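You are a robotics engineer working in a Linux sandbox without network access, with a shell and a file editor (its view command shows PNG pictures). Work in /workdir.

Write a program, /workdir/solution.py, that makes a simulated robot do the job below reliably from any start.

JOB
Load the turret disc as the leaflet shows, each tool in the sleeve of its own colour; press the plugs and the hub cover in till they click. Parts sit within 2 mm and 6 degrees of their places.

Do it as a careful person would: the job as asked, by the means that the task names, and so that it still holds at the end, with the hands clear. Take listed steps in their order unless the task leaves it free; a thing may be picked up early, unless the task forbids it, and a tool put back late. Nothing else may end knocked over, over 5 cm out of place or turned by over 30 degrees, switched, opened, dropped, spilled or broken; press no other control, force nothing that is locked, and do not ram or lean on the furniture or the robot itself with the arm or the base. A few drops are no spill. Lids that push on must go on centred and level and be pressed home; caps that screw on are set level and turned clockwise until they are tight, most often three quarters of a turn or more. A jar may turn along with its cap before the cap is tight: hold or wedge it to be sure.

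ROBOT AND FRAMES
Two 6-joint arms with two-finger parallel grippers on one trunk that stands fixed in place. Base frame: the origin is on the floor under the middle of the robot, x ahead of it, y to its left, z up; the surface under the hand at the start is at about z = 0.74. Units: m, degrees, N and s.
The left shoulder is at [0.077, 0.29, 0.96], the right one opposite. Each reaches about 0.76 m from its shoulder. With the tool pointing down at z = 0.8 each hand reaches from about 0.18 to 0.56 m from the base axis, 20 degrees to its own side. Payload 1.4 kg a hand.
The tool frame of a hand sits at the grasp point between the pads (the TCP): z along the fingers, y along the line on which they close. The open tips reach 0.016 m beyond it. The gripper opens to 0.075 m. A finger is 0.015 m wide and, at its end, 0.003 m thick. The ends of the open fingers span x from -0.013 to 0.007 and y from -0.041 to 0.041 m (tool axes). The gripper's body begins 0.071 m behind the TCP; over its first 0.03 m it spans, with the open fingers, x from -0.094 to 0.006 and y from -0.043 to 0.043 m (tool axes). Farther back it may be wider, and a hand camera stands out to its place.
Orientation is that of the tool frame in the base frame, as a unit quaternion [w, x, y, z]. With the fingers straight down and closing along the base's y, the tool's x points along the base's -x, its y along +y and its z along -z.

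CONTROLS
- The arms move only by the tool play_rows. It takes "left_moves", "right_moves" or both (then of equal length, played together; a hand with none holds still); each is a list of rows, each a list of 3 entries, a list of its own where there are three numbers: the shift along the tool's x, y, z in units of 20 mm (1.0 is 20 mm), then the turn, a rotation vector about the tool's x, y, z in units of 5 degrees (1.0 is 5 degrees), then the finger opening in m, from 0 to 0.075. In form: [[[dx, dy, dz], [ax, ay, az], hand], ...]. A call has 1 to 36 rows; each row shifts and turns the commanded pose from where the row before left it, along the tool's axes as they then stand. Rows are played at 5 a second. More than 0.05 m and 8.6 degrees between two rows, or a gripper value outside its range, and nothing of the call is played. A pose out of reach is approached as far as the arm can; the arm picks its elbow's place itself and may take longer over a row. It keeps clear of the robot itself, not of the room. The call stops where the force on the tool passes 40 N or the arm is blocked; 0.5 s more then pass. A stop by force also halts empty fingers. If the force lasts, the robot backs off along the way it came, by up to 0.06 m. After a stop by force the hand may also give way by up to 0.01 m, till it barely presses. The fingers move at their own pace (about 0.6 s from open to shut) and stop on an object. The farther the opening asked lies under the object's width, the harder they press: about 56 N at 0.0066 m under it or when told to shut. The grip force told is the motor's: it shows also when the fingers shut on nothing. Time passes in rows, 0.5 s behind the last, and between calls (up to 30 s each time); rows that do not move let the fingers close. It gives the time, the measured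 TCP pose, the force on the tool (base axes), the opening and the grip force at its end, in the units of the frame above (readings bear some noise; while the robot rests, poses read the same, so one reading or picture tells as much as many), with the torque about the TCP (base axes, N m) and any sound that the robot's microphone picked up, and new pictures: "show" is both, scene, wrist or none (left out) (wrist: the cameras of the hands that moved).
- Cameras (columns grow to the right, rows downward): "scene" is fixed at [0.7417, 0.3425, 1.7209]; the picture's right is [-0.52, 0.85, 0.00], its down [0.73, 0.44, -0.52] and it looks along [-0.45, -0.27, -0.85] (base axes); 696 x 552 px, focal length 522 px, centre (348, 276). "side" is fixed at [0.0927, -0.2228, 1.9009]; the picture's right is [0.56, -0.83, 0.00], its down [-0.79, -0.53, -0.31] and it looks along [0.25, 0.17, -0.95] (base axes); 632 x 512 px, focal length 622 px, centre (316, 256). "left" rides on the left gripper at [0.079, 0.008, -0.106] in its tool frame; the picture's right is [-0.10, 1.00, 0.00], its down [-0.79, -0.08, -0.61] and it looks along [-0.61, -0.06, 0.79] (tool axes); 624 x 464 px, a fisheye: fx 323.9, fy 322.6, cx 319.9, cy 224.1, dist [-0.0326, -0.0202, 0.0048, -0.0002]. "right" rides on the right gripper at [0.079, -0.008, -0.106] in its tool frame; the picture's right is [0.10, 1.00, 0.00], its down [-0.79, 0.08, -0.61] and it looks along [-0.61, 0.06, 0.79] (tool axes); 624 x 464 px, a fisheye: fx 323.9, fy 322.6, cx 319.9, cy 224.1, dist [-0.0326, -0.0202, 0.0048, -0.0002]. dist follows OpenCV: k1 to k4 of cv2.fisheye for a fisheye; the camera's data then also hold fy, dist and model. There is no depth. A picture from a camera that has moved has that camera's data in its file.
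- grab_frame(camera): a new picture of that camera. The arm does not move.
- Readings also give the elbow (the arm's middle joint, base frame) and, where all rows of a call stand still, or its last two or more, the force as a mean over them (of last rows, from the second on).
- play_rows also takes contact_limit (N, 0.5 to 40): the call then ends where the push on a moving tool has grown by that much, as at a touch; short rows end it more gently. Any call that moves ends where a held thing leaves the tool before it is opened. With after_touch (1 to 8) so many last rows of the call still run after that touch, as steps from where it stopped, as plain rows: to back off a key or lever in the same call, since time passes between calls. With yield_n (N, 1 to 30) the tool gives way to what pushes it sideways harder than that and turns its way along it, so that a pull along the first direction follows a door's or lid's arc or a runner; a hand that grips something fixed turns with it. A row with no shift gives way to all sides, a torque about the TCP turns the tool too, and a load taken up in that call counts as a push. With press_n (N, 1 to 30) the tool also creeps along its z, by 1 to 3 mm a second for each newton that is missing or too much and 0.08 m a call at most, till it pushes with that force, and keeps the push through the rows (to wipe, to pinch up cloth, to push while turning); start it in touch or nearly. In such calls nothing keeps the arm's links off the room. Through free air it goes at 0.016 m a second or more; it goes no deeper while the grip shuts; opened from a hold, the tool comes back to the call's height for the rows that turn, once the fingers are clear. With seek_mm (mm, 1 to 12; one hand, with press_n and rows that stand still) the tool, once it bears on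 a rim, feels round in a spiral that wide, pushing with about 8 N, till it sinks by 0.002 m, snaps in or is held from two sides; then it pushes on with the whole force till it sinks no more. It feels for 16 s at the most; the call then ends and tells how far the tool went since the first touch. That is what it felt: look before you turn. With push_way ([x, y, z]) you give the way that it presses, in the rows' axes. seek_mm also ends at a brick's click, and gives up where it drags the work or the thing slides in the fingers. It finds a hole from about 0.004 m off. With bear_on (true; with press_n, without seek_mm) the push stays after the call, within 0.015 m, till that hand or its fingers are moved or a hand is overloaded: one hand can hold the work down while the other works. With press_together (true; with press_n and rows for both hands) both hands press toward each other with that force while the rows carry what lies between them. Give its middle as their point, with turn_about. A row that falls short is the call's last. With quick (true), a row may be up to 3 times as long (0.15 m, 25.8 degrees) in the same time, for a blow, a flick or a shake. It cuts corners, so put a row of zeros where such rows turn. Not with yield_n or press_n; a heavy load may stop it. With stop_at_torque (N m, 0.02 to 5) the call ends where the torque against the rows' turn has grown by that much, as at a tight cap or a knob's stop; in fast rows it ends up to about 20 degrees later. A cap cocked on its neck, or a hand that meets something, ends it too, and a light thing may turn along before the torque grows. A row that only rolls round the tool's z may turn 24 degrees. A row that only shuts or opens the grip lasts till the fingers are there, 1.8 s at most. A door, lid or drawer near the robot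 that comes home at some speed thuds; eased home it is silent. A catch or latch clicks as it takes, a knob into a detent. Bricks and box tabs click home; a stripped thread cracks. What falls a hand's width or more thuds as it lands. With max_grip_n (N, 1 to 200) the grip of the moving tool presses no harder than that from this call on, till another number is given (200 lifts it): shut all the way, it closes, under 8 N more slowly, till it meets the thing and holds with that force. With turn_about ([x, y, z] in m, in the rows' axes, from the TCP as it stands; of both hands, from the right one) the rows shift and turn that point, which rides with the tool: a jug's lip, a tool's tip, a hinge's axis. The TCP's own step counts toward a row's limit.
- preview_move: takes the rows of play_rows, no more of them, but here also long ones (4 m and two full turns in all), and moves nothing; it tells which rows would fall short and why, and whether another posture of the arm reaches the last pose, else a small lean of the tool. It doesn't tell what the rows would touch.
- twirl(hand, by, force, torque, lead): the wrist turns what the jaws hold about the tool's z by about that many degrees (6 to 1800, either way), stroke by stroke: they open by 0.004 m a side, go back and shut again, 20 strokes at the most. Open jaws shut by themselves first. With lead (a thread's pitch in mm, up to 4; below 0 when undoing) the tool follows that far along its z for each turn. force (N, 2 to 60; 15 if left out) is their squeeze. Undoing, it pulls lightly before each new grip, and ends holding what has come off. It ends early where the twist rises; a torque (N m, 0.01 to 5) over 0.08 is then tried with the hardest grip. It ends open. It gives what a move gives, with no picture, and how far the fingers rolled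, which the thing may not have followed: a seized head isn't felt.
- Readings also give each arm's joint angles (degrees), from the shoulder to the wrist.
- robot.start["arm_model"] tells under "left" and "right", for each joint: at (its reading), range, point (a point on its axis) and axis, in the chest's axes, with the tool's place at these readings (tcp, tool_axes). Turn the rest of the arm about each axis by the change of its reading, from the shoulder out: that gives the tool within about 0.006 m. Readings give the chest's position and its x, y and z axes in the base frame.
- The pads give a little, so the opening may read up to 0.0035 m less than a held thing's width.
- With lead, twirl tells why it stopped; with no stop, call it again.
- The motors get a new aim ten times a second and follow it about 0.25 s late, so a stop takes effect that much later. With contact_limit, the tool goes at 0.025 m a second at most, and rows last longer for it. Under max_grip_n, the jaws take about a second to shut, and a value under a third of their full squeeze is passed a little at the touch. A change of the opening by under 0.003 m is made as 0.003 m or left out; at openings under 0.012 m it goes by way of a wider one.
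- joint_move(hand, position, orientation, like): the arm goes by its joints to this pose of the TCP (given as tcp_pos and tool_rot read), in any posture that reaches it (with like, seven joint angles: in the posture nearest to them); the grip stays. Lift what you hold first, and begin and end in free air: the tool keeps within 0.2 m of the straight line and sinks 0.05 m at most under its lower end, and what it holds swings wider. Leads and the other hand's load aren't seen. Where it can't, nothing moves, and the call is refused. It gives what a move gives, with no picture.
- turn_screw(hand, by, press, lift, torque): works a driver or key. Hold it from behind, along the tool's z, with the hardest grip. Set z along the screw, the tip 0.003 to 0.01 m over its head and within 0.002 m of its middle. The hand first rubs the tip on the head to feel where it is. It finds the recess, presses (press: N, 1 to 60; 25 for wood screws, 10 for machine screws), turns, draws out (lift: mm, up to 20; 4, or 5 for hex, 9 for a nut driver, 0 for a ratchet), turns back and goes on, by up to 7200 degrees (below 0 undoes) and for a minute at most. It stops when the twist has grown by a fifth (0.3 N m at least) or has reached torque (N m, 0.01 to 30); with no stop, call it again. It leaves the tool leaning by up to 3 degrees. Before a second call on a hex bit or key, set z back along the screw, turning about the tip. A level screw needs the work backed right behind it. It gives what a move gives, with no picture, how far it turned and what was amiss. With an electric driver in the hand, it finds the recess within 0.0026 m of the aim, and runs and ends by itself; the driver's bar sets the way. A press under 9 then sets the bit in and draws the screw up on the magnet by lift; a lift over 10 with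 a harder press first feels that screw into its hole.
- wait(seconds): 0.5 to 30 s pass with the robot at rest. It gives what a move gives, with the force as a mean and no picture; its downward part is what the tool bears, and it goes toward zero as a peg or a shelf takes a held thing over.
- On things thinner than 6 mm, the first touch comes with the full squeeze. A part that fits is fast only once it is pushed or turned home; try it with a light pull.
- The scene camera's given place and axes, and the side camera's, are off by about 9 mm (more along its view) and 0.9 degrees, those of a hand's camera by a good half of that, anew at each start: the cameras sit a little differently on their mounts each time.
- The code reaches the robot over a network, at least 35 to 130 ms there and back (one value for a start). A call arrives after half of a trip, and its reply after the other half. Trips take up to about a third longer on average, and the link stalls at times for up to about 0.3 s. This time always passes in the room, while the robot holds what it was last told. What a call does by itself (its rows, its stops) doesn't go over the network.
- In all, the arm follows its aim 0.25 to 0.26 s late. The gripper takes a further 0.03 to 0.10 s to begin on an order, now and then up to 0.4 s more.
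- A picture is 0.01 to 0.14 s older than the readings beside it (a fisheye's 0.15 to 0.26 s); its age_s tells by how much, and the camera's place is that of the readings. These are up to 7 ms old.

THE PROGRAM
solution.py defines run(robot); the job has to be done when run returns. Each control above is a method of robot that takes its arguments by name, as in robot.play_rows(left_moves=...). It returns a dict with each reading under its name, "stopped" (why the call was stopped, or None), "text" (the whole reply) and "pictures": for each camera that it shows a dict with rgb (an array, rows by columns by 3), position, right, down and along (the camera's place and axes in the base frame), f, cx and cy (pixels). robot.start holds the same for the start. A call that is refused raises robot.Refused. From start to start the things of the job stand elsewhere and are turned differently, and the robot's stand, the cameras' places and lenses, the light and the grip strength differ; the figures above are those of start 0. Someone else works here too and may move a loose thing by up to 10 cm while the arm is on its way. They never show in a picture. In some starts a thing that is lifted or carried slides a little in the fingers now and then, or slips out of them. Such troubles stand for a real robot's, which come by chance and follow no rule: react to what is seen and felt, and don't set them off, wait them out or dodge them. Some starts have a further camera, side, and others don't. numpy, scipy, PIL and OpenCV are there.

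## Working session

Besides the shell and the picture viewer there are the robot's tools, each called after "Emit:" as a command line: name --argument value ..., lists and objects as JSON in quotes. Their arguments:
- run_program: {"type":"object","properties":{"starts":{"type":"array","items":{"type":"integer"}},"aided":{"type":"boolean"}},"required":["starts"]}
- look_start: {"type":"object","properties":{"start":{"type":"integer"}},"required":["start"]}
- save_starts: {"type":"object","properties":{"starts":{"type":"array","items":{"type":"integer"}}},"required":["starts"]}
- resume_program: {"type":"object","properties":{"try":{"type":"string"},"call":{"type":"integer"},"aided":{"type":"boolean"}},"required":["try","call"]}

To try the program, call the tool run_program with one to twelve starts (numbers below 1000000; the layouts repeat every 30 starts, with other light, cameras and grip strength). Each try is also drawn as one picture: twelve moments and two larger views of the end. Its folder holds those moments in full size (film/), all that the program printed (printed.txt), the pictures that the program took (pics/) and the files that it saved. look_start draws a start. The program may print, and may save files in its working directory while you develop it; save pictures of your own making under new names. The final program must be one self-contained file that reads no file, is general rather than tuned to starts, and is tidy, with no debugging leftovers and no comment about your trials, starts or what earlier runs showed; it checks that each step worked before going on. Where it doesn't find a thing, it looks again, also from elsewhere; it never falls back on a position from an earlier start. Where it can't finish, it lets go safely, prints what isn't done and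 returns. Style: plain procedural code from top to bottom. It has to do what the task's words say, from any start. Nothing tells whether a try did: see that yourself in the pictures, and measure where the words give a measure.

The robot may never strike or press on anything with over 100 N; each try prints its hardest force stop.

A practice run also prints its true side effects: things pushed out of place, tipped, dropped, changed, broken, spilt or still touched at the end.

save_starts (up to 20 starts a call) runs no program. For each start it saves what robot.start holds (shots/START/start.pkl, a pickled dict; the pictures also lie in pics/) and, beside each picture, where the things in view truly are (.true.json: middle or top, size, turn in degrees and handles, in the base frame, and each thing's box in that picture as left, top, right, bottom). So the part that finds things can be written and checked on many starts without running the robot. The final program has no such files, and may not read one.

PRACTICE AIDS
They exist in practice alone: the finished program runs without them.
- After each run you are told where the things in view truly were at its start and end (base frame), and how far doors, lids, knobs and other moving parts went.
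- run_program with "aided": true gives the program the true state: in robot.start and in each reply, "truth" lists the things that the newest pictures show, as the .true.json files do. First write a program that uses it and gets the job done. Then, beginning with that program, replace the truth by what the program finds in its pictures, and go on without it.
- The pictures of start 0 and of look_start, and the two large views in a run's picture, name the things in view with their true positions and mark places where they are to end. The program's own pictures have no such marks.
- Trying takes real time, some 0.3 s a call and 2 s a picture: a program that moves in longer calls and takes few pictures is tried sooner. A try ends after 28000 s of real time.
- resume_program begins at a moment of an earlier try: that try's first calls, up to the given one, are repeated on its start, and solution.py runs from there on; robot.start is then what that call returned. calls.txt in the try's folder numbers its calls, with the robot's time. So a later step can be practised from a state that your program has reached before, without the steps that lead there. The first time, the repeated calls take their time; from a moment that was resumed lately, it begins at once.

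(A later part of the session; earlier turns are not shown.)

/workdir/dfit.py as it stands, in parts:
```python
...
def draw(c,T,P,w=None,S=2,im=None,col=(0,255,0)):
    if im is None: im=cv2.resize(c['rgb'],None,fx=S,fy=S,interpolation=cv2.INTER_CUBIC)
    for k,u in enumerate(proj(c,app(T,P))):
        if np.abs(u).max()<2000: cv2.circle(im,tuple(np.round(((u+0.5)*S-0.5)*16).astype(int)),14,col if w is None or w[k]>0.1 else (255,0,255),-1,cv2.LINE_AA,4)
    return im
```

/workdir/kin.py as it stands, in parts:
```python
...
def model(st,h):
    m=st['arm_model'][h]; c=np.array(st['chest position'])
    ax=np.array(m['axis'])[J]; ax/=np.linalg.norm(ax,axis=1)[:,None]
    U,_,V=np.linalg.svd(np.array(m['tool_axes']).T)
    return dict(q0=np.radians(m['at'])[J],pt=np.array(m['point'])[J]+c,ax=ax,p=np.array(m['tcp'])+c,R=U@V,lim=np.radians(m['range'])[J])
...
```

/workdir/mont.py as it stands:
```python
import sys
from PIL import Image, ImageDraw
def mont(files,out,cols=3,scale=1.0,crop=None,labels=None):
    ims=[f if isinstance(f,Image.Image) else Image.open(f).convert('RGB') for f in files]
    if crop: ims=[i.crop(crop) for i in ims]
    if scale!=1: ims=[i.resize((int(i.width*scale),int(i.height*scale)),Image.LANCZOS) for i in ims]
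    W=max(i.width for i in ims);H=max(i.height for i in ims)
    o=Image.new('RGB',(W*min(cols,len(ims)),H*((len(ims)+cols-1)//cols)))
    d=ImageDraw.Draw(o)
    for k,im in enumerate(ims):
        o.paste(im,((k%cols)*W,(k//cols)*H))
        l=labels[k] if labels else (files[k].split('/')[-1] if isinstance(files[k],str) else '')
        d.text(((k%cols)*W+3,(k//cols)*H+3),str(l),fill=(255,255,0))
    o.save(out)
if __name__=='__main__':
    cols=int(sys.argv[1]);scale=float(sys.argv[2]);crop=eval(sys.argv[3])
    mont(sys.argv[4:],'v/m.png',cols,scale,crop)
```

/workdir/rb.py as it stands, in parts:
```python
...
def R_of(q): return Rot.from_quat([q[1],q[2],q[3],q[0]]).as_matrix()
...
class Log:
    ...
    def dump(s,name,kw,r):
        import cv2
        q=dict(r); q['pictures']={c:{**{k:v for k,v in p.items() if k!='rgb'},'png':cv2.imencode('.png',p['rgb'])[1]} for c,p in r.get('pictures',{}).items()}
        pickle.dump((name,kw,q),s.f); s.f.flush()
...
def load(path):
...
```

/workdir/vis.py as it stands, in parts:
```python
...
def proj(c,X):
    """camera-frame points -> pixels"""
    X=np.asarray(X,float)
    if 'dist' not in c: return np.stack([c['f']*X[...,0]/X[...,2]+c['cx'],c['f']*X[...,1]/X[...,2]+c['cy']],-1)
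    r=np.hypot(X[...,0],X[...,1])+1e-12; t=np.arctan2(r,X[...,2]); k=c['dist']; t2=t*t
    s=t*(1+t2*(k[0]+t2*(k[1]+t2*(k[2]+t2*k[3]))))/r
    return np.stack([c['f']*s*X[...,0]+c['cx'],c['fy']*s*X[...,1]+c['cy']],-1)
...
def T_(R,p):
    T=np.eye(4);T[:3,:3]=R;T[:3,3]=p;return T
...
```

View /workdir/v/m.png

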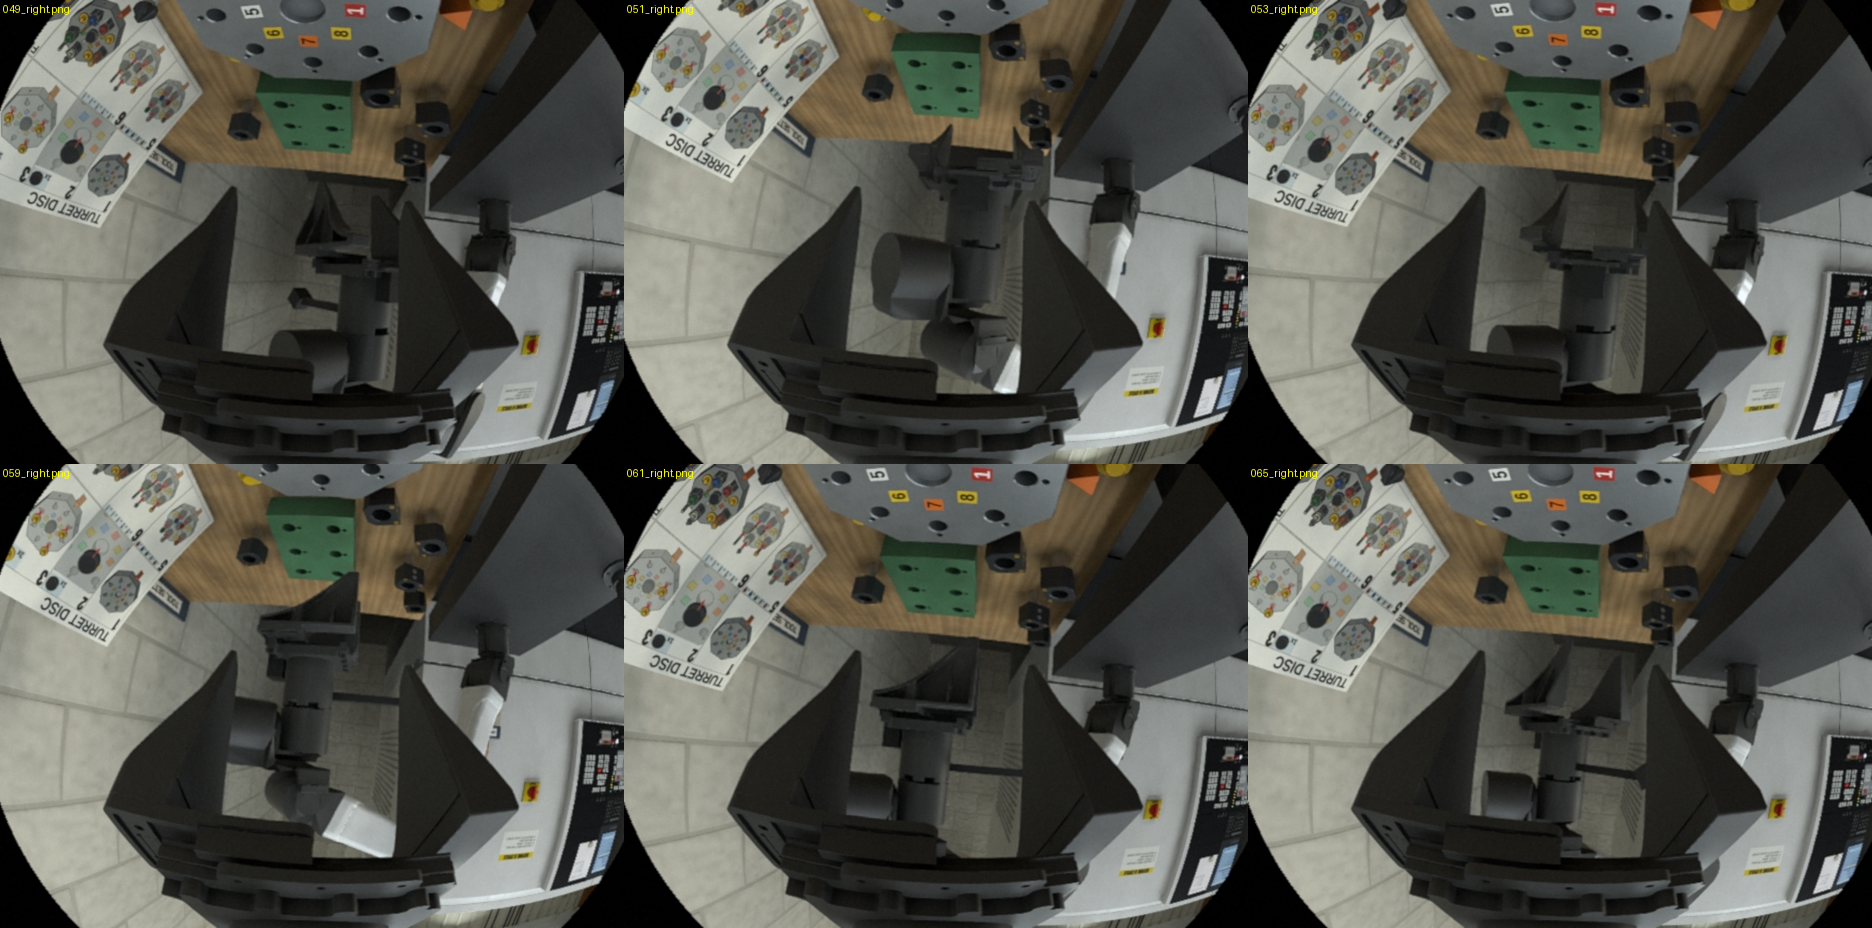

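```bash
cd /workdir; mkdir -p src; cat > src/a_math.py <<'E'
import numpy as np
import cv2
from scipy.ndimage import gaussian_filter1d
from scipy.spatial.transform import Rotation

DEG = np.pi / 180
HANDS = ("left", "right")
UP = np.array([0.0, 0.0, 1.0])
DOWN = np.diag([-1.0, 1.0, -1.0, 1.0])


# ---------------------------------------------------------------- poses (4 x 4 matrices, or stacks of them)

def unit(v):
    return v / (np.linalg.norm(v, axis=-1, keepdims=True) + 1e-12)


def pose(place=(0, 0, 0), turn=np.eye(3)):
    place, turn = np.asarray(place, float), np.asarray(turn, float)
    out = np.zeros(np.broadcast_shapes(place.shape[:-1], turn.shape[:-2]) + (4, 4))
    out[..., :3, :3], out[..., :3, 3], out[..., 3, 3] = turn, place, 1
    return out


def spin(axis, angle):
    """A turn about the x, y or z axis (0, 1, 2)."""
    i, j = (axis + 1) % 3, (axis + 2) % 3
    out = np.zeros(np.shape(angle) + (4, 4)) + np.eye(4)
    out[..., i, i] = out[..., j, j] = np.cos(angle)
    out[..., j, i], out[..., i, j] = np.sin(angle), -np.sin(angle)
    return out


def inverse(t):
    back = np.swapaxes(t[..., :3, :3], -1, -2)
    return pose(-(back @ t[..., :3, 3:])[..., 0], back)


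def carry(t, points):
    return np.asarray(points) @ np.swapaxes(t[..., :3, :3], -1, -2) + (t[..., None, :3, 3] if t.ndim > 2 else t[:3, 3])


def from_six(v):
    return pose(v[..., :3], Rotation.from_rotvec(v[..., 3:]).as_matrix())


def to_six(t):
    return np.concatenate([t[..., :3, 3], Rotation.from_matrix(t[..., :3, :3]).as_rotvec()], -1)


def raised(t, height):
    return pose(np.multiply.outer(height, UP)) @ t


def wrapped(angle):
    return (angle + np.pi) % (2 * np.pi) - np.pi


def heading(t):
    return np.arctan2(t[..., 1, 0], t[..., 0, 0])


def slant(t):
    return np.arccos(np.clip(t[..., 2, 2], -1, 1))


def ring(count, first=0.0):
    angle = first + np.arange(count) * 2 * np.pi / count
    return np.stack([np.cos(angle), np.sin(angle), 0 * angle], 1)


# ---------------------------------------------------------------- arm kinematics

def make_arm(start, hand):
    """Link lengths and joint ranges, with the joints counted from upper arm upright and tool down."""
    model, used = start["arm_model"][hand], [0, 1, 3, 4, 5, 6]
    zero = np.array([0, 0, 90, 90, 90, 0]) * DEG
    chest = pose(start["chest position"])
    frame, points, signs = chest, [], []
    for k, j in enumerate(used):
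        axis, point = unit(np.array(model["axis"][j])), np.array(model["point"][j])
        points.append(carry(frame, point))
        signs.append(np.sign((frame[:3, :3] @ axis).sum()))
        frame = frame @ pose(point, Rotation.from_rotvec(axis * (zero[k] - model["at"][j] * DEG)).as_matrix()) @ pose(-point)
    wrist = np.array([points[5][0], points[5][1], points[4][2]])
    links = np.diff([[*points[0][:2], points[1][2]], points[1], points[2], points[3], wrist, carry(frame, model["tcp"])], axis=0)
    limits = np.sort((np.array(model["range"])[used] * DEG - zero[:, None]) * np.array(signs)[:, None], 1)
    return dict(hand=hand, base=np.array([*points[0][:2], points[1][2]]), links=links * [1, 0, 1], limits=limits)


def joint_frames(arm, q):
    frames = [pose(arm["base"]) @ spin(2, q[..., 0])]
    for k, axis in enumerate((1, 1, 1, 0)):
        frames.append(frames[-1] @ pose(arm["links"][k]) @ spin(axis, q[..., k + 1]))
    return frames + [frames[-1] @ spin(2, q[..., 5]) @ pose(arm["links"][4]) @ DOWN]


def forward(arm, q):
    return joint_frames(arm, q)[-1]


def joints_for(arm, tool):
    """Joint angles for a tool pose; NaN where the arm is too short."""
    _, upper, fore, drop, grip = arm["links"]
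    wrist = tool @ DOWN @ pose(-grip)
    x, y, z = np.moveaxis(wrist[..., :3, 3] - arm["base"], -1, 0)
    yaw = np.arctan2(y, x)
    m = spin(2, -yaw) @ wrist
    pitch = np.arctan2(m[..., 0, 2], m[..., 2, 2])
    out = np.hypot(x, y) - arm["links"][0, 0] - drop[2] * np.sin(pitch)
    up = z - drop[2] * np.cos(pitch)
    a, b, span = np.linalg.norm(upper), np.linalg.norm(fore), np.hypot(out, up)
    cosine = (a * a + span * span - b * b) / (2 * a * span)
    shoulder = np.arctan2(out, up) - np.arccos(np.where(np.abs(cosine) < 0.995, cosine, np.nan))
    forearm = np.arctan2(out - a * np.sin(shoulder), up - a * np.cos(shoulder)) - np.arctan2(fore[0], fore[2])
    return np.stack([yaw, shoulder, forearm - shoulder, wrapped(pitch - forearm), -np.arcsin(np.clip(m[..., 1, 2], -1, 1)),
                     np.arctan2(m[..., 1, 0], m[..., 1, 1])], -1)
E
cat > /tmp/a.py <<'E'
import sys; sys.path.insert(0,'/workdir'); sys.path.insert(0,'/workdir/src')
from a_math import *
import pickle
np.set_printoptions(precision=4,suppress=True,linewidth=200)
C=pickle.load(open('cal.pkl','rb'))
SC=np.r_[[1000]*3,[180/np.pi]*3]
from scipy.optimize import least_squares
def grav(arm,q):
    F=joint_frames(arm,q); P=[f[...,:3,3] for f in F]
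    ms=[((P[2]+P[3])/2,1.0,2),(P[3],0.5,3),(P[4],0.4,4),(carry(F[5],np.array([[-0.044,0,-0.1]]))[...,0,:],0.7,5)]
    return np.stack([sum((np.cross(c-P[j],[0,0,-9.81*w])*F[j][...,:3,ax]).sum(-1) for c,w,l in ms if l>=j) for j,ax in((1,1),(2,1),(3,1),(4,0))],-1)
out={}
for run,o in C.items():
    for h in ('right','left'):
        arm=make_arm(o['st'],h); X=[x for x in o['res'] if x['h']==h]
        tcp=np.array([x['tcp'] for x in X]); cam=np.array([x['cam'] for x in X]); Td=np.array([x['T'] for x in X])
        q=joints_for(arm,tcp); 
        if run=='006_start0': print(arm['links'],arm['limits']/DEG,np.abs(forward(arm,q)-tcp).max(),q[0]/DEG,X[0]['ang']/DEG)
        M=from_six(to_six(inverse(tcp)@cam).mean(0))
        ok=np.array([x['q']>85 for x in X]); ok[0]=False
        W=[]
        for x in X:
            Cv=np.linalg.inv(x['H']+np.eye(6))*0.5**2+np.diag(np.r_[[0.0003]*3,[0.05*DEG]*3]**2); W.append(np.linalg.cholesky(np.linalg.inv(Cv)).T)
        W=np.array(W)
        for src,tt in (('tcp',tcp),('cam',cam@inverse(M))):
          q=joints_for(arm,tt); g=grav(arm,q)
          for bl in (0.24,):
            b=np.zeros_like(q)
            for i in range(1,len(q)): b[i]=np.clip(b[i-1]+(q[i]-q[i-1])/(bl/2*DEG),-1,1)
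            def res(v):
                dq=v[:6]+np.pad(g*v[6:10]*0.01,((0,0),(1,1)))+b*v[19:25]
                return to_six(inverse(Td)@inverse(forward(arm,q+dq)@M@from_six(v[10:16]))@pose([v[16],v[17],0.798])@spin(2,v[18]))[ok]
            def f(v): return np.r_[(W[ok]@res(v)[...,None]).ravel(),v[:6]/(1.5*DEG),v[6:10]/0.5,v[10:13]/0.003,v[13:16]/(0.3*DEG)]
            D0=np.median(to_six(cam@Td),0); v=np.zeros(25); v[16:18]=D0[:2]
            s=least_squares(f,v,loss='soft_l1',x_scale='jac'); v=s.x
            np.set_printoptions(precision=2)
            print(run,h,src,'cost %.0f'%s.cost,1.48*np.median(np.abs(res(v)),0)*SC,'dq',v[:6]/DEG,'g',v[6:10],'m',v[10:16]*SC,'D',v[16:18]*1000,'%.2f'%(v[18]/DEG),'b',v[19:]/DEG)
            out[run,h]=(v,M)
pickle.dump(out,open('calv.pkl','wb'))
E
python3 /tmp/a.py
```

```text
[[ 0.0199  0.      0.    ]
 [ 0.     -0.      0.2641]
 [ 0.245   0.      0.0599]
 [-0.0001 -0.     -0.074 ]
 [-0.044  -0.     -0.1663]] [[-148.  173.]
 [ -88.  118.]
 [ -88.   85.]
 [-178.   -2.]
 [ -88.   88.]
 [-118.  118.]] 3.787996471571464e-05 [ 26.6781 -45.4939  47.4668 -31.5273  21.8453  29.5245] [ 26.5 -45.5 137.4  58.6  68.1 -29.6]
006_start0 right tcp cost 275 [0.53 0.44 0.76 0.18 0.26 0.15] dq [-0.    0.12  0.2  -1.53 -1.73  1.94] g [0.02 0.03 0.61 0.92] m [ 0.24 -1.09  0.91  0.08 -0.11 -0.17] D [386.22 -54.93] -0.51 b [-0.11  0.   -0.01 -0.   -0.05 -0.03]
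006_start0 right cam cost 269 [0.6  0.42 0.65 0.16 0.24 0.11] dq [ 0.    0.03  0.42 -1.46 -1.61  1.94] g [ 0.04 -0.06  0.77  1.14] m [ 0.37 -1.52  0.83  0.08 -0.17 -0.24] D [385.57 -55.1 ] -0.49 b [-0.1   0.01 -0.   -0.01 -0.03 -0.02]
[[ 0.02 -0.    0.  ]
 [ 0.   -0.    0.26]
 [ 0.24  0.    0.06]
 [-0.    0.   -0.07]
 [-0.04 -0.   -0.17]] [[-173.  148.]
 [ -88.  118.]
 [ -88.   85.]
 [-178.   -2.]
 [ -88.   88.]
 [-118.  118.]] 0.00010283121625731528 [-63.13  12.55  18.06 -46.25   9.04  27.11] [ 63.1  12.5 108.1  43.8  99.1  27.1]
006_start0 left tcp cost 274 [0.58 0.46 0.58 0.2  0.13 0.22] dq [ 0.   -0.24  1.57 -1.79  1.75  3.39] g [ 0.05 -0.34  0.83  1.46] m [-3.53 -1.2  -8.64 -0.8  -0.07 -0.06] D [388.52 -48.16] 0.53 b [-0.11 -0.02 -0.03 -0.03 -0.02  0.02]
006_start0 left cam cost 261 [0.54 0.4  0.49 0.18 0.15 0.21] dq [-0.   -0.06  1.14 -1.6   1.72  3.37] g [ 0.04 -0.26  0.78  1.48] m [-3.81 -1.35 -8.37 -0.89 -0.03 -0.03] D [388.44 -48.63] 0.52 b [-0.11 -0.01 -0.02 -0.02 -0.01  0.03]
007_start1 right tcp cost 339 [1.23 0.74 1.07 0.18 0.31 0.17] dq [ 0.    0.55  0.74  0.24  0.72 -3.21] g [ 0.02 -0.23  0.95  1.52] m [ 2.57  4.65 -6.67  0.11 -0.47 -0.23] D [425.96  55.87] 0.11 b [-0.12  0.02  0.    0.   -0.04 -0.  ]
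007_start1 right cam cost 339 [1.11 0.6  1.13 0.16 0.32 0.19] dq [-0.    0.61  0.61  0.29  0.77 -3.2 ] g [ 0.02 -0.21  0.94  1.39] m [ 2.92  5.   -6.37  0.07 -0.51 -0.25] D [426.03  56.56] 0.10 b [-0.12  0.01  0.    0.01 -0.03 -0.01]
007_start1 left tcp cost 163 [0.46 0.32 0.36 0.15 0.07 0.08] dq [ 0.    0.05  0.88  0.62  1.02 -2.24] g [ 0.08 -0.25  0.95  0.65] m [ 1.05  5.03 -3.17 -0.63  0.81  0.48] D [426.68  53.66] 0.21 b [-0.12 -0.03 -0.    0.01 -0.03  0.01]
007_start1 left cam cost 147 [0.48 0.34 0.25 0.15 0.09 0.05] dq [ 0.    0.12  0.49  0.75  0.92 -2.28] g [ 0.07 -0.15  0.78  0.68] m [ 0.88  4.75 -3.32 -0.61  0.87  0.52] D [426.36  53.87] 0.20 b [-0.12 -0.02  0.    0.01 -0.02 -0.  ]
007_start3 right tcp cost 251 [0.56 0.44 0.48 0.19 0.12 0.21] dq [-0.    0.06  1.21 -2.44  0.55 -2.29] g [ 0.04 -0.33  0.5  -0.14] m [ 1.29 -2.69  2.82 -0.27  0.1   0.11] D [486.92 -45.55] 0.15 b [-0.11 -0.    0.    0.01 -0.03 -0.01]
007_start3 right cam cost 232 [0.61 0.38 0.49 0.17 0.12 0.18] dq [ 0.    0.19  0.93 -2.4   0.66 -2.27] g [ 0.03 -0.26  0.39  0.12] m [ 1.33 -2.23  3.05 -0.3   0.05  0.07] D [487.45 -45.04] 0.17 b [-0.11 -0.    0.01  0.02 -0.01  0.  ]
007_start3 left tcp cost 186 [0.58 0.51 0.52 0.09 0.13 0.12] dq [ 0.    0.41  0.45  2.72  1.19 -4.84] g [ 0.03 -0.15  1.26  2.42] m [-4.22 -2.73 14.07 -0.02  0.16  0.42] D [468.37 -45.48] 0.22 b [-0.11  0.    0.04  0.04 -0.05 -0.01]
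007_start3 left cam cost 178 [0.66 0.48 0.47 0.1  0.15 0.11] dq [-0.    0.44  0.61  2.91  1.17 -4.86] g [ 0.02 -0.23  1.24  2.52] m [-3.9  -3.08 14.16 -0.07  0.17  0.44] D [468.38 -44.98] 0.19 b [-0.11 -0.    0.05  0.04 -0.05 -0.  ]
```

```bash
cd /workdir; cat > /tmp/a.py <<'E'
import sys; sys.path.insert(0,'/workdir'); sys.path.insert(0,'/workdir/src')
from vis import *
from a_math import *
from mont import *
L=load('runs/008_start0'); V=pickle.load(open('calv.pkl','rb'))
ims=[]
for h in ('left','right'):
    v,M=V['006_start0',h]; Mc=M@from_six(v[10:16])
    P=[(r[h+'_width'],r['pictures'][h]) for n,kw,r in L[1:31] if h in r['pictures']]
    print([w for w,c in P],Mc[:3,3])
    # resample: rows = angle about y, cols = y/rho
    ph=np.radians(np.arange(-20,-82,-0.125)); t=np.arange(-1.0,1.0,0.002)
    d=np.stack(np.broadcast_arrays(np.sin(ph)[:,None],t[None],np.cos(ph)[:,None]),-1)
    for k in (0,3):
        w,c=P[k]; uv=proj(c,d@Mc[:3,:3]).astype(np.float32); im=cv2.remap(c['rgb'],uv[...,0],uv[...,1],cv2.INTER_CUBIC)
        ims.append(Image.fromarray((255*(im/255.)**0.6).astype(np.uint8)))
mont(ims,'v/m.png',2)
E
python3 /tmp/a.py
```

```text
[0.075, 0.06, 0.045, 0.03, 0.015, 0.0, 0.075] [ 0.0861  0.0043 -0.1116]
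[0.075, 0.06, 0.045, 0.03, 0.015] [ 0.0805 -0.0074 -0.1049]
```

View /workdir/v/m.png

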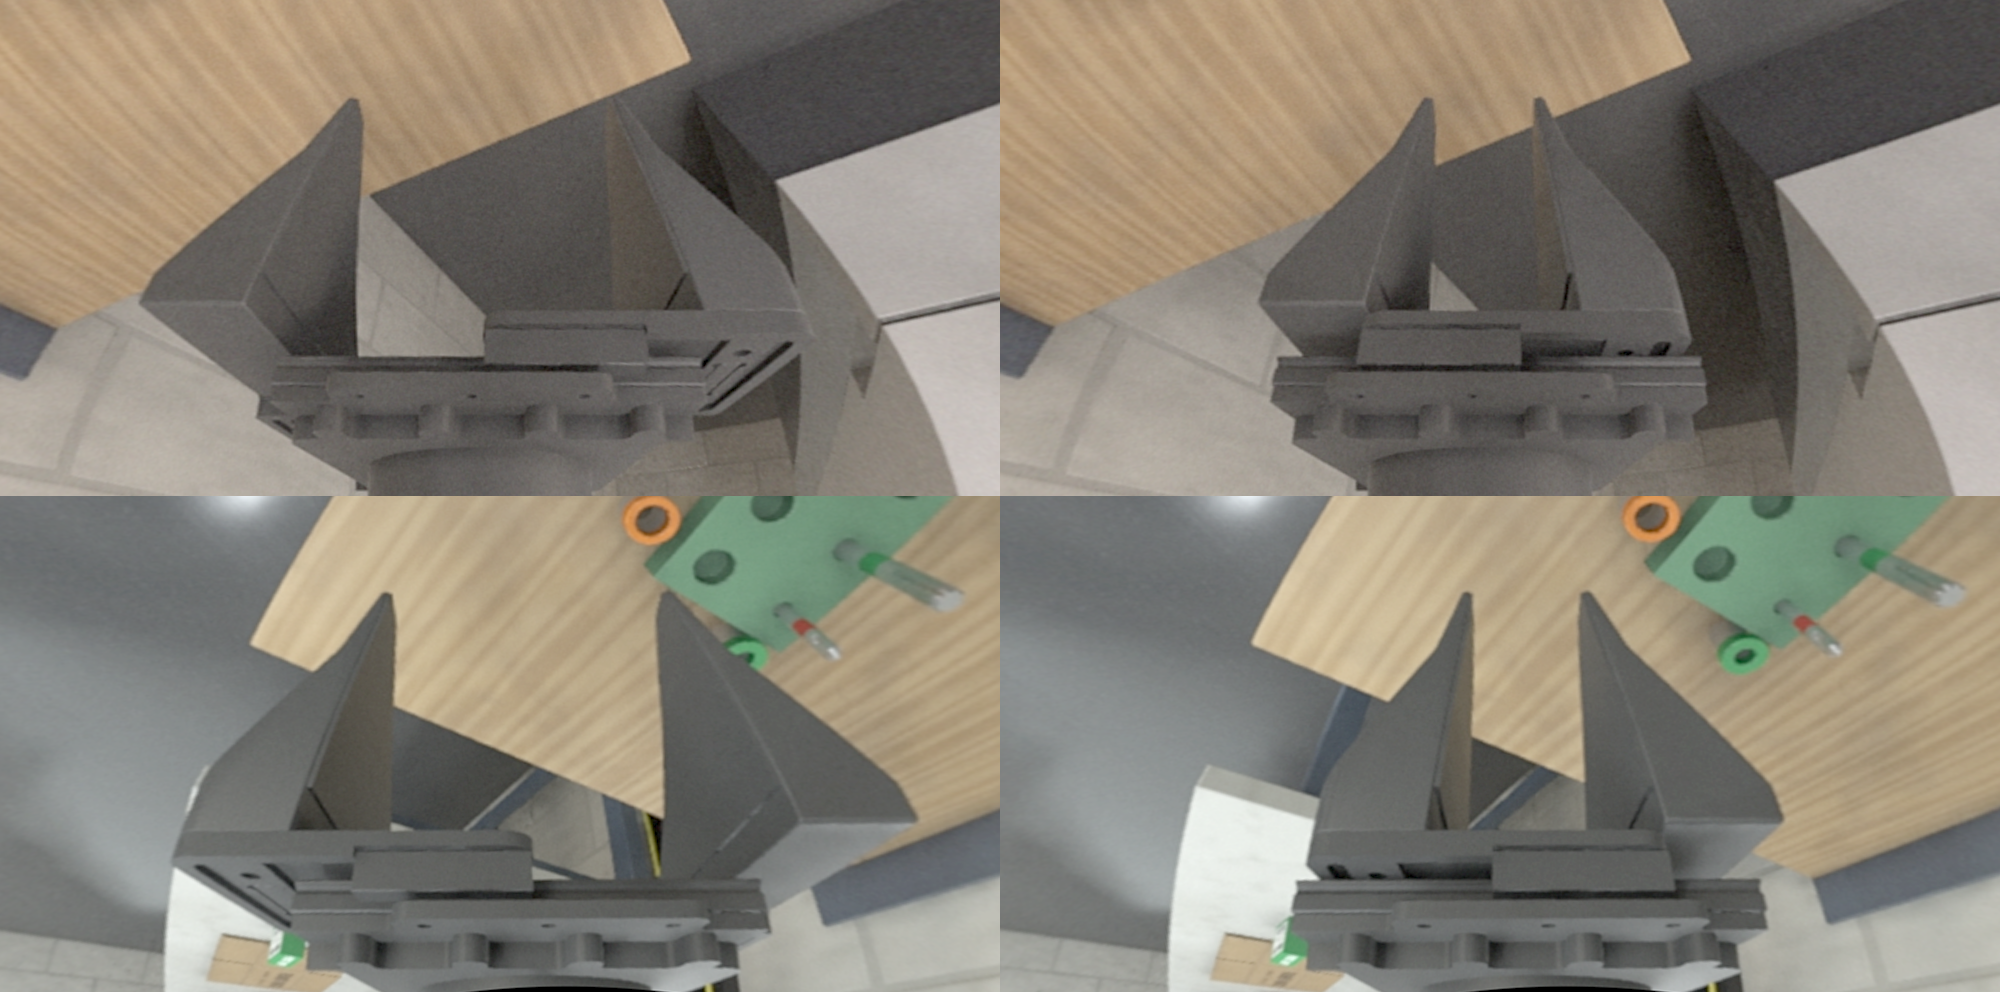

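```bash
cd /workdir; cat > /tmp/a.py <<'E'
import sys; sys.path.insert(0,'/workdir'); sys.path.insert(0,'/workdir/src')
from vis import *
from a_math import *
np.set_printoptions(precision=1,suppress=True,linewidth=200)
L=load('runs/008_start0'); V=pickle.load(open('calv.pkl','rb'))
for h,sg in (('left',-1),('right',1)):
    v,M=V['006_start0',h]; Mc=M@from_six(v[10:16]); C=Mc[:3,3]
    P=[(r[h+'_width'],r['pictures'][h]) for n,kw,r in L[1:35] if h in r['pictures']][:5]
    print(h)
    rows=[102,106,112,120,130,140,150,160,180,200,220,240,260,275,290,300,320,350] if h=='left' else [101,106,112,120,130,140,150,160,180,200,220,240,260,280,295,310,320,350]
    for row in rows:
        ph=np.radians(-20-0.125*row); t=np.arange(-1.0,1.0,0.001)*sg; E=[]
        d=np.stack(np.broadcast_arrays(np.sin(ph),t,np.cos(ph)),-1)
        for w,c in P:
            uv=proj(c,d@Mc[:3,:3]).astype(np.float32)[None]; g=cv2.remap(c['rgb'].astype(np.float32),uv[...,0],uv[...,1],cv2.INTER_CUBIC)[0,:,0]
            g=gaussian_filter1d(g,2,order=1); t0=(sg*w/2-C[1])/0.145; i0=int((t0*sg+1)*1000)
            a=i0-35+np.argmin(g[i0-35:i0+35]); b=a+np.argmax(g[a:a+int(30+(row-98)*2.6)])
            E.append((w,t[a],t[b],-g[a],g[b]))
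        E=np.array(E); out=[]
        for k in (1,2):
            s,t0=np.polyfit(sg*E[:,0]/2,E[:,k],1); rho=1/s; r=np.std(E[:,k]-np.polyval([s,t0],sg*E[:,0]/2))
            out+=[(C[0]+rho*np.sin(ph))*1000,sg*(C[1]+rho*t0)*1000,(C[2]+rho*np.cos(ph))*1000,r*1000]
        print(row,np.array(out[:4]),np.array(out[4:]),E[:,3].min().round(1),E[:,4].min().round(1))
E
python3 /tmp/a.py
```

```text
left
102 [ 3.8  1.1 16.4  0.2] [ 5.9  4.3 13.1  0.5] 6.7 6.8
106 [ 2.7  0.9 15.6  0.2] [ 5.9  4.6 10.7  0.6] 6.5 6.9
112 [ 1.   0.6 14.5  0.2] [6.2 5.2 6.9 0.7] 6.1 6.2
120 [-3.2  0.9 15.9  0.7] [5.8 6.2 3.  1. ] 6.1 7.2
130 [-5.9  0.8 13.9  0.4] [ 6.   7.1 -2.4  0.6] 7.0 6.3
140 [-8.2  0.8 11.4  0.5] [ 6.7  7.6 -8.1  0.5] 6.3 7.3
150 [-11.1   1.    9.5   0.8] [  5.8   9.  -11.6   0.4] 6.6 5.6
160 [-2.4 -3.  -6.2  8.1] [  6.7  10.5 -16.9   0.5] 0.7 5.7
180 [-21.    1.3   5.3  15.5] [  6.7  13.8 -24.9   0.7] 0.9 5.8
200 [-15.9   0.5  -9.6  12.5] [  6.1  17.2 -31.6   1.3] 1.0 5.0
220 [-27.    1.7  -8.    1.7] [  6.9  19.6 -39.    0.4] 1.0 4.0
240 [-29.7   1.2 -14.4   1.2] [  6.6  22.5 -44.9   1.7] 1.1 3.9
260 [-35.1   2.  -18.6   0.4] [  6.1  25.1 -50.2   0.6] 2.0 3.2
275 [-38.1   2.1 -22.6   0.5] [  6.   26.6 -54.2   0.5] 3.5 4.6
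290 [-41.4   2.4 -26.4   0.5] [  6.3  26.4 -58.3   0.3] 7.5 5.2
300 [-43.8   2.5 -28.8   0.6] [  6.5  26.3 -60.9   0.4] 7.7 5.0
320 [-49.2   2.5 -33.5  19.4] [ -0.4  26.3 -61.6   0.5] 0.8 5.5
350 [-28.1  -3.9 -55.3  13.5] [-25.1  32.3 -56.7   8.6] 1.1 6.4
right
101 [ 4.2  0.2 14.3  0. ] [7.1 3.3 9.8 0.6] 7.4 4.6
106 [ 2.3  0.2 14.4  0.6] [6.8 3.9 7.5 0.4] 7.1 3.8
112 [ 0.   0.3 14.5  0.8] [7.8 4.1 2.9 0.9] 7.6 3.9
120 [-2.5  0.1 13.7  0.4] [6.7 5.3 0.5 0.6] 8.2 4.4
130 [-5.3  0.1 12.1  0.9] [ 7.5  5.8 -5.2  0.7] 8.0 2.5
140 [-7.6  0.1 10.   0.7] [  7.7   6.5 -10.    0.6] 8.0 2.6
150 [-9.4  0.   7.2  0.4] [ 10.1   6.4 -17.2   3.4] 8.2 2.2
160 [-12.    0.2   5.4   0.5] [ 13.2   6.6 -24.6   7.6] 8.5 2.2
180 [-16.4   0.3   0.9   0.5] [  8.2  11.8 -26.    0.7] 10.2 5.2
200 [-20.5   0.6  -3.9   0.7] [  8.   14.8 -32.3   0.6] 9.1 5.8
220 [-24.4   0.9  -8.7   0.2] [  8.   17.4 -38.4   0.4] 9.7 6.7
240 [-28.5   1.1 -13.4   0.5] [  7.9  19.9 -43.9   1.1] 10.8 5.8
260 [-32.2   1.2 -18.4   0.3] [  8.   22.  -49.2   0. ] 11.4 6.0
280 [-43.6   4.  -18.    4.5] [  8.2  23.9 -54.3   0.7] 0.5 6.7
295 [-39.1   1.7 -26.8   0.4] [  7.6  25.3 -57.3   0.5] 3.0 7.5
310 [-50.1   2.8 -25.6  10.6] [  7.5  25.3 -60.6   0.3] 1.9 7.1
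320 [-49.6   2.6 -29.7   8.5] [  7.8  25.1 -62.9   0.2] 1.5 7.3
350 [-44.7  -2.3 -43.1  19. ] [ 330.6 -159.7 -228.2   82.2] 0.5 3.2
```

```bash
cd /workdir; cat > oldcal.py <<'E'
import sys; sys.path.insert(0,'/workdir'); sys.path.insert(0,'/workdir/src')
from vis import *
from a_math import *
V=pickle.load(open('/workdir/calv.pkl','rb'))
def grav(arm,q):
    F=joint_frames(arm,q); P=[f[...,:3,3] for f in F]
    ms=[((P[2]+P[3])/2,1.0,2),(P[3],0.5,3),(P[4],0.4,4),(carry(F[5],np.array([[-0.044,0,-0.1]]))[...,0,:],0.7,5)]
    return np.stack([sum((np.cross(c-P[j],[0,0,-9.81*w])*F[j][...,:3,ax]).sum(-1) for c,w,l in ms if l>=j) for j,ax in((1,1),(2,1),(3,1),(4,0))],-1)
def true_tool(run,st,h,r):
    """in the disc's frame"""
    v,M=V[run,h]; arm=make_arm(st,h); q=joints_for(arm,T_(R_of(r[h+'_tool_rot']),r[h+'_tcp_pos']))
    q=q+v[:6]+np.pad(grav(arm,q)*v[6:10]*0.01,(1,1)); Di=inverse(pose([v[16],v[17],0.798])@spin(2,v[18]))
    return Di@forward(arm,q),M@from_six(v[10:16]),[Di@f for f in joint_frames(arm,q)]
def box(x0,x1,y0,y1,z0,z1):
    c=np.array([[x,y,z] for x in(x0,x1) for y in(y0,y1) for z in(z0,z1)]); t=np.linspace(0,1,12)[:,None]
    return np.concatenate([c[i]+t*(c[j]-c[i]) for i in range(8) for j in range(i) if bin(i^j).count('1')==1])
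E
cat > /tmp/a.py <<'E'
import sys; sys.path.insert(0,'/workdir')
from oldcal import *
from dfit import draw
from mont import *
L=load('runs/008_start0'); st=L[0][2]; ims=[]
FZ=[(-5,4,3,15),(-12,6.5,5,5),(-25,6.5,7,-9),(-40,6.5,13,-26),(-62,6.5,22,-46),(-85,6.5,26,-58),(-85,6.5,26,-72)]
P=[np.array([[x,s*(37.5+y),z] for x in np.linspace(a,b,4) for y in(0,t)]) for a,b,t,z in FZ for s in(1,-1)]
P+=[box(-94,6,-43,43,-101,-71),ring(24)*29+[-44,0,-105],ring(24)*29+[-44,0,-195],box(72,100,-10,18,-126,-98)]
P=np.concatenate(P)/1000
for i in (37,40,43,46,47,50):
    r=L[i][2]; c=r['pictures']['right']; c['rgb']=(255*(c['rgb']/255.)**0.55).astype(np.uint8)
    Tr,Mr,_=true_tool('006_start0',st,'right',r); Tl,Ml,F=true_tool('006_start0',st,'left',r); T=inverse(Tr@Mr)@Tl
    im=draw(c,T,P,S=3); Q=np.concatenate([ring(16)[:,[2,0,1]]*0.03+[x,0,0] for x in(0.04,0.10)])
    im=draw(c,inverse(Tr@Mr)@F[4],Q,S=3,im=im,col=(255,0,0))
    u=proj(c,carry(T,[-0.02,0,-0.08]))*3; ims.append(Image.fromarray(im).crop((u[0]-310,u[1]-260,u[0]+310,u[1]+340)).rotate(180))
mont(ims,'v/m.png',3)
E
python3 /tmp/a.py
```

```text
(no output)
```

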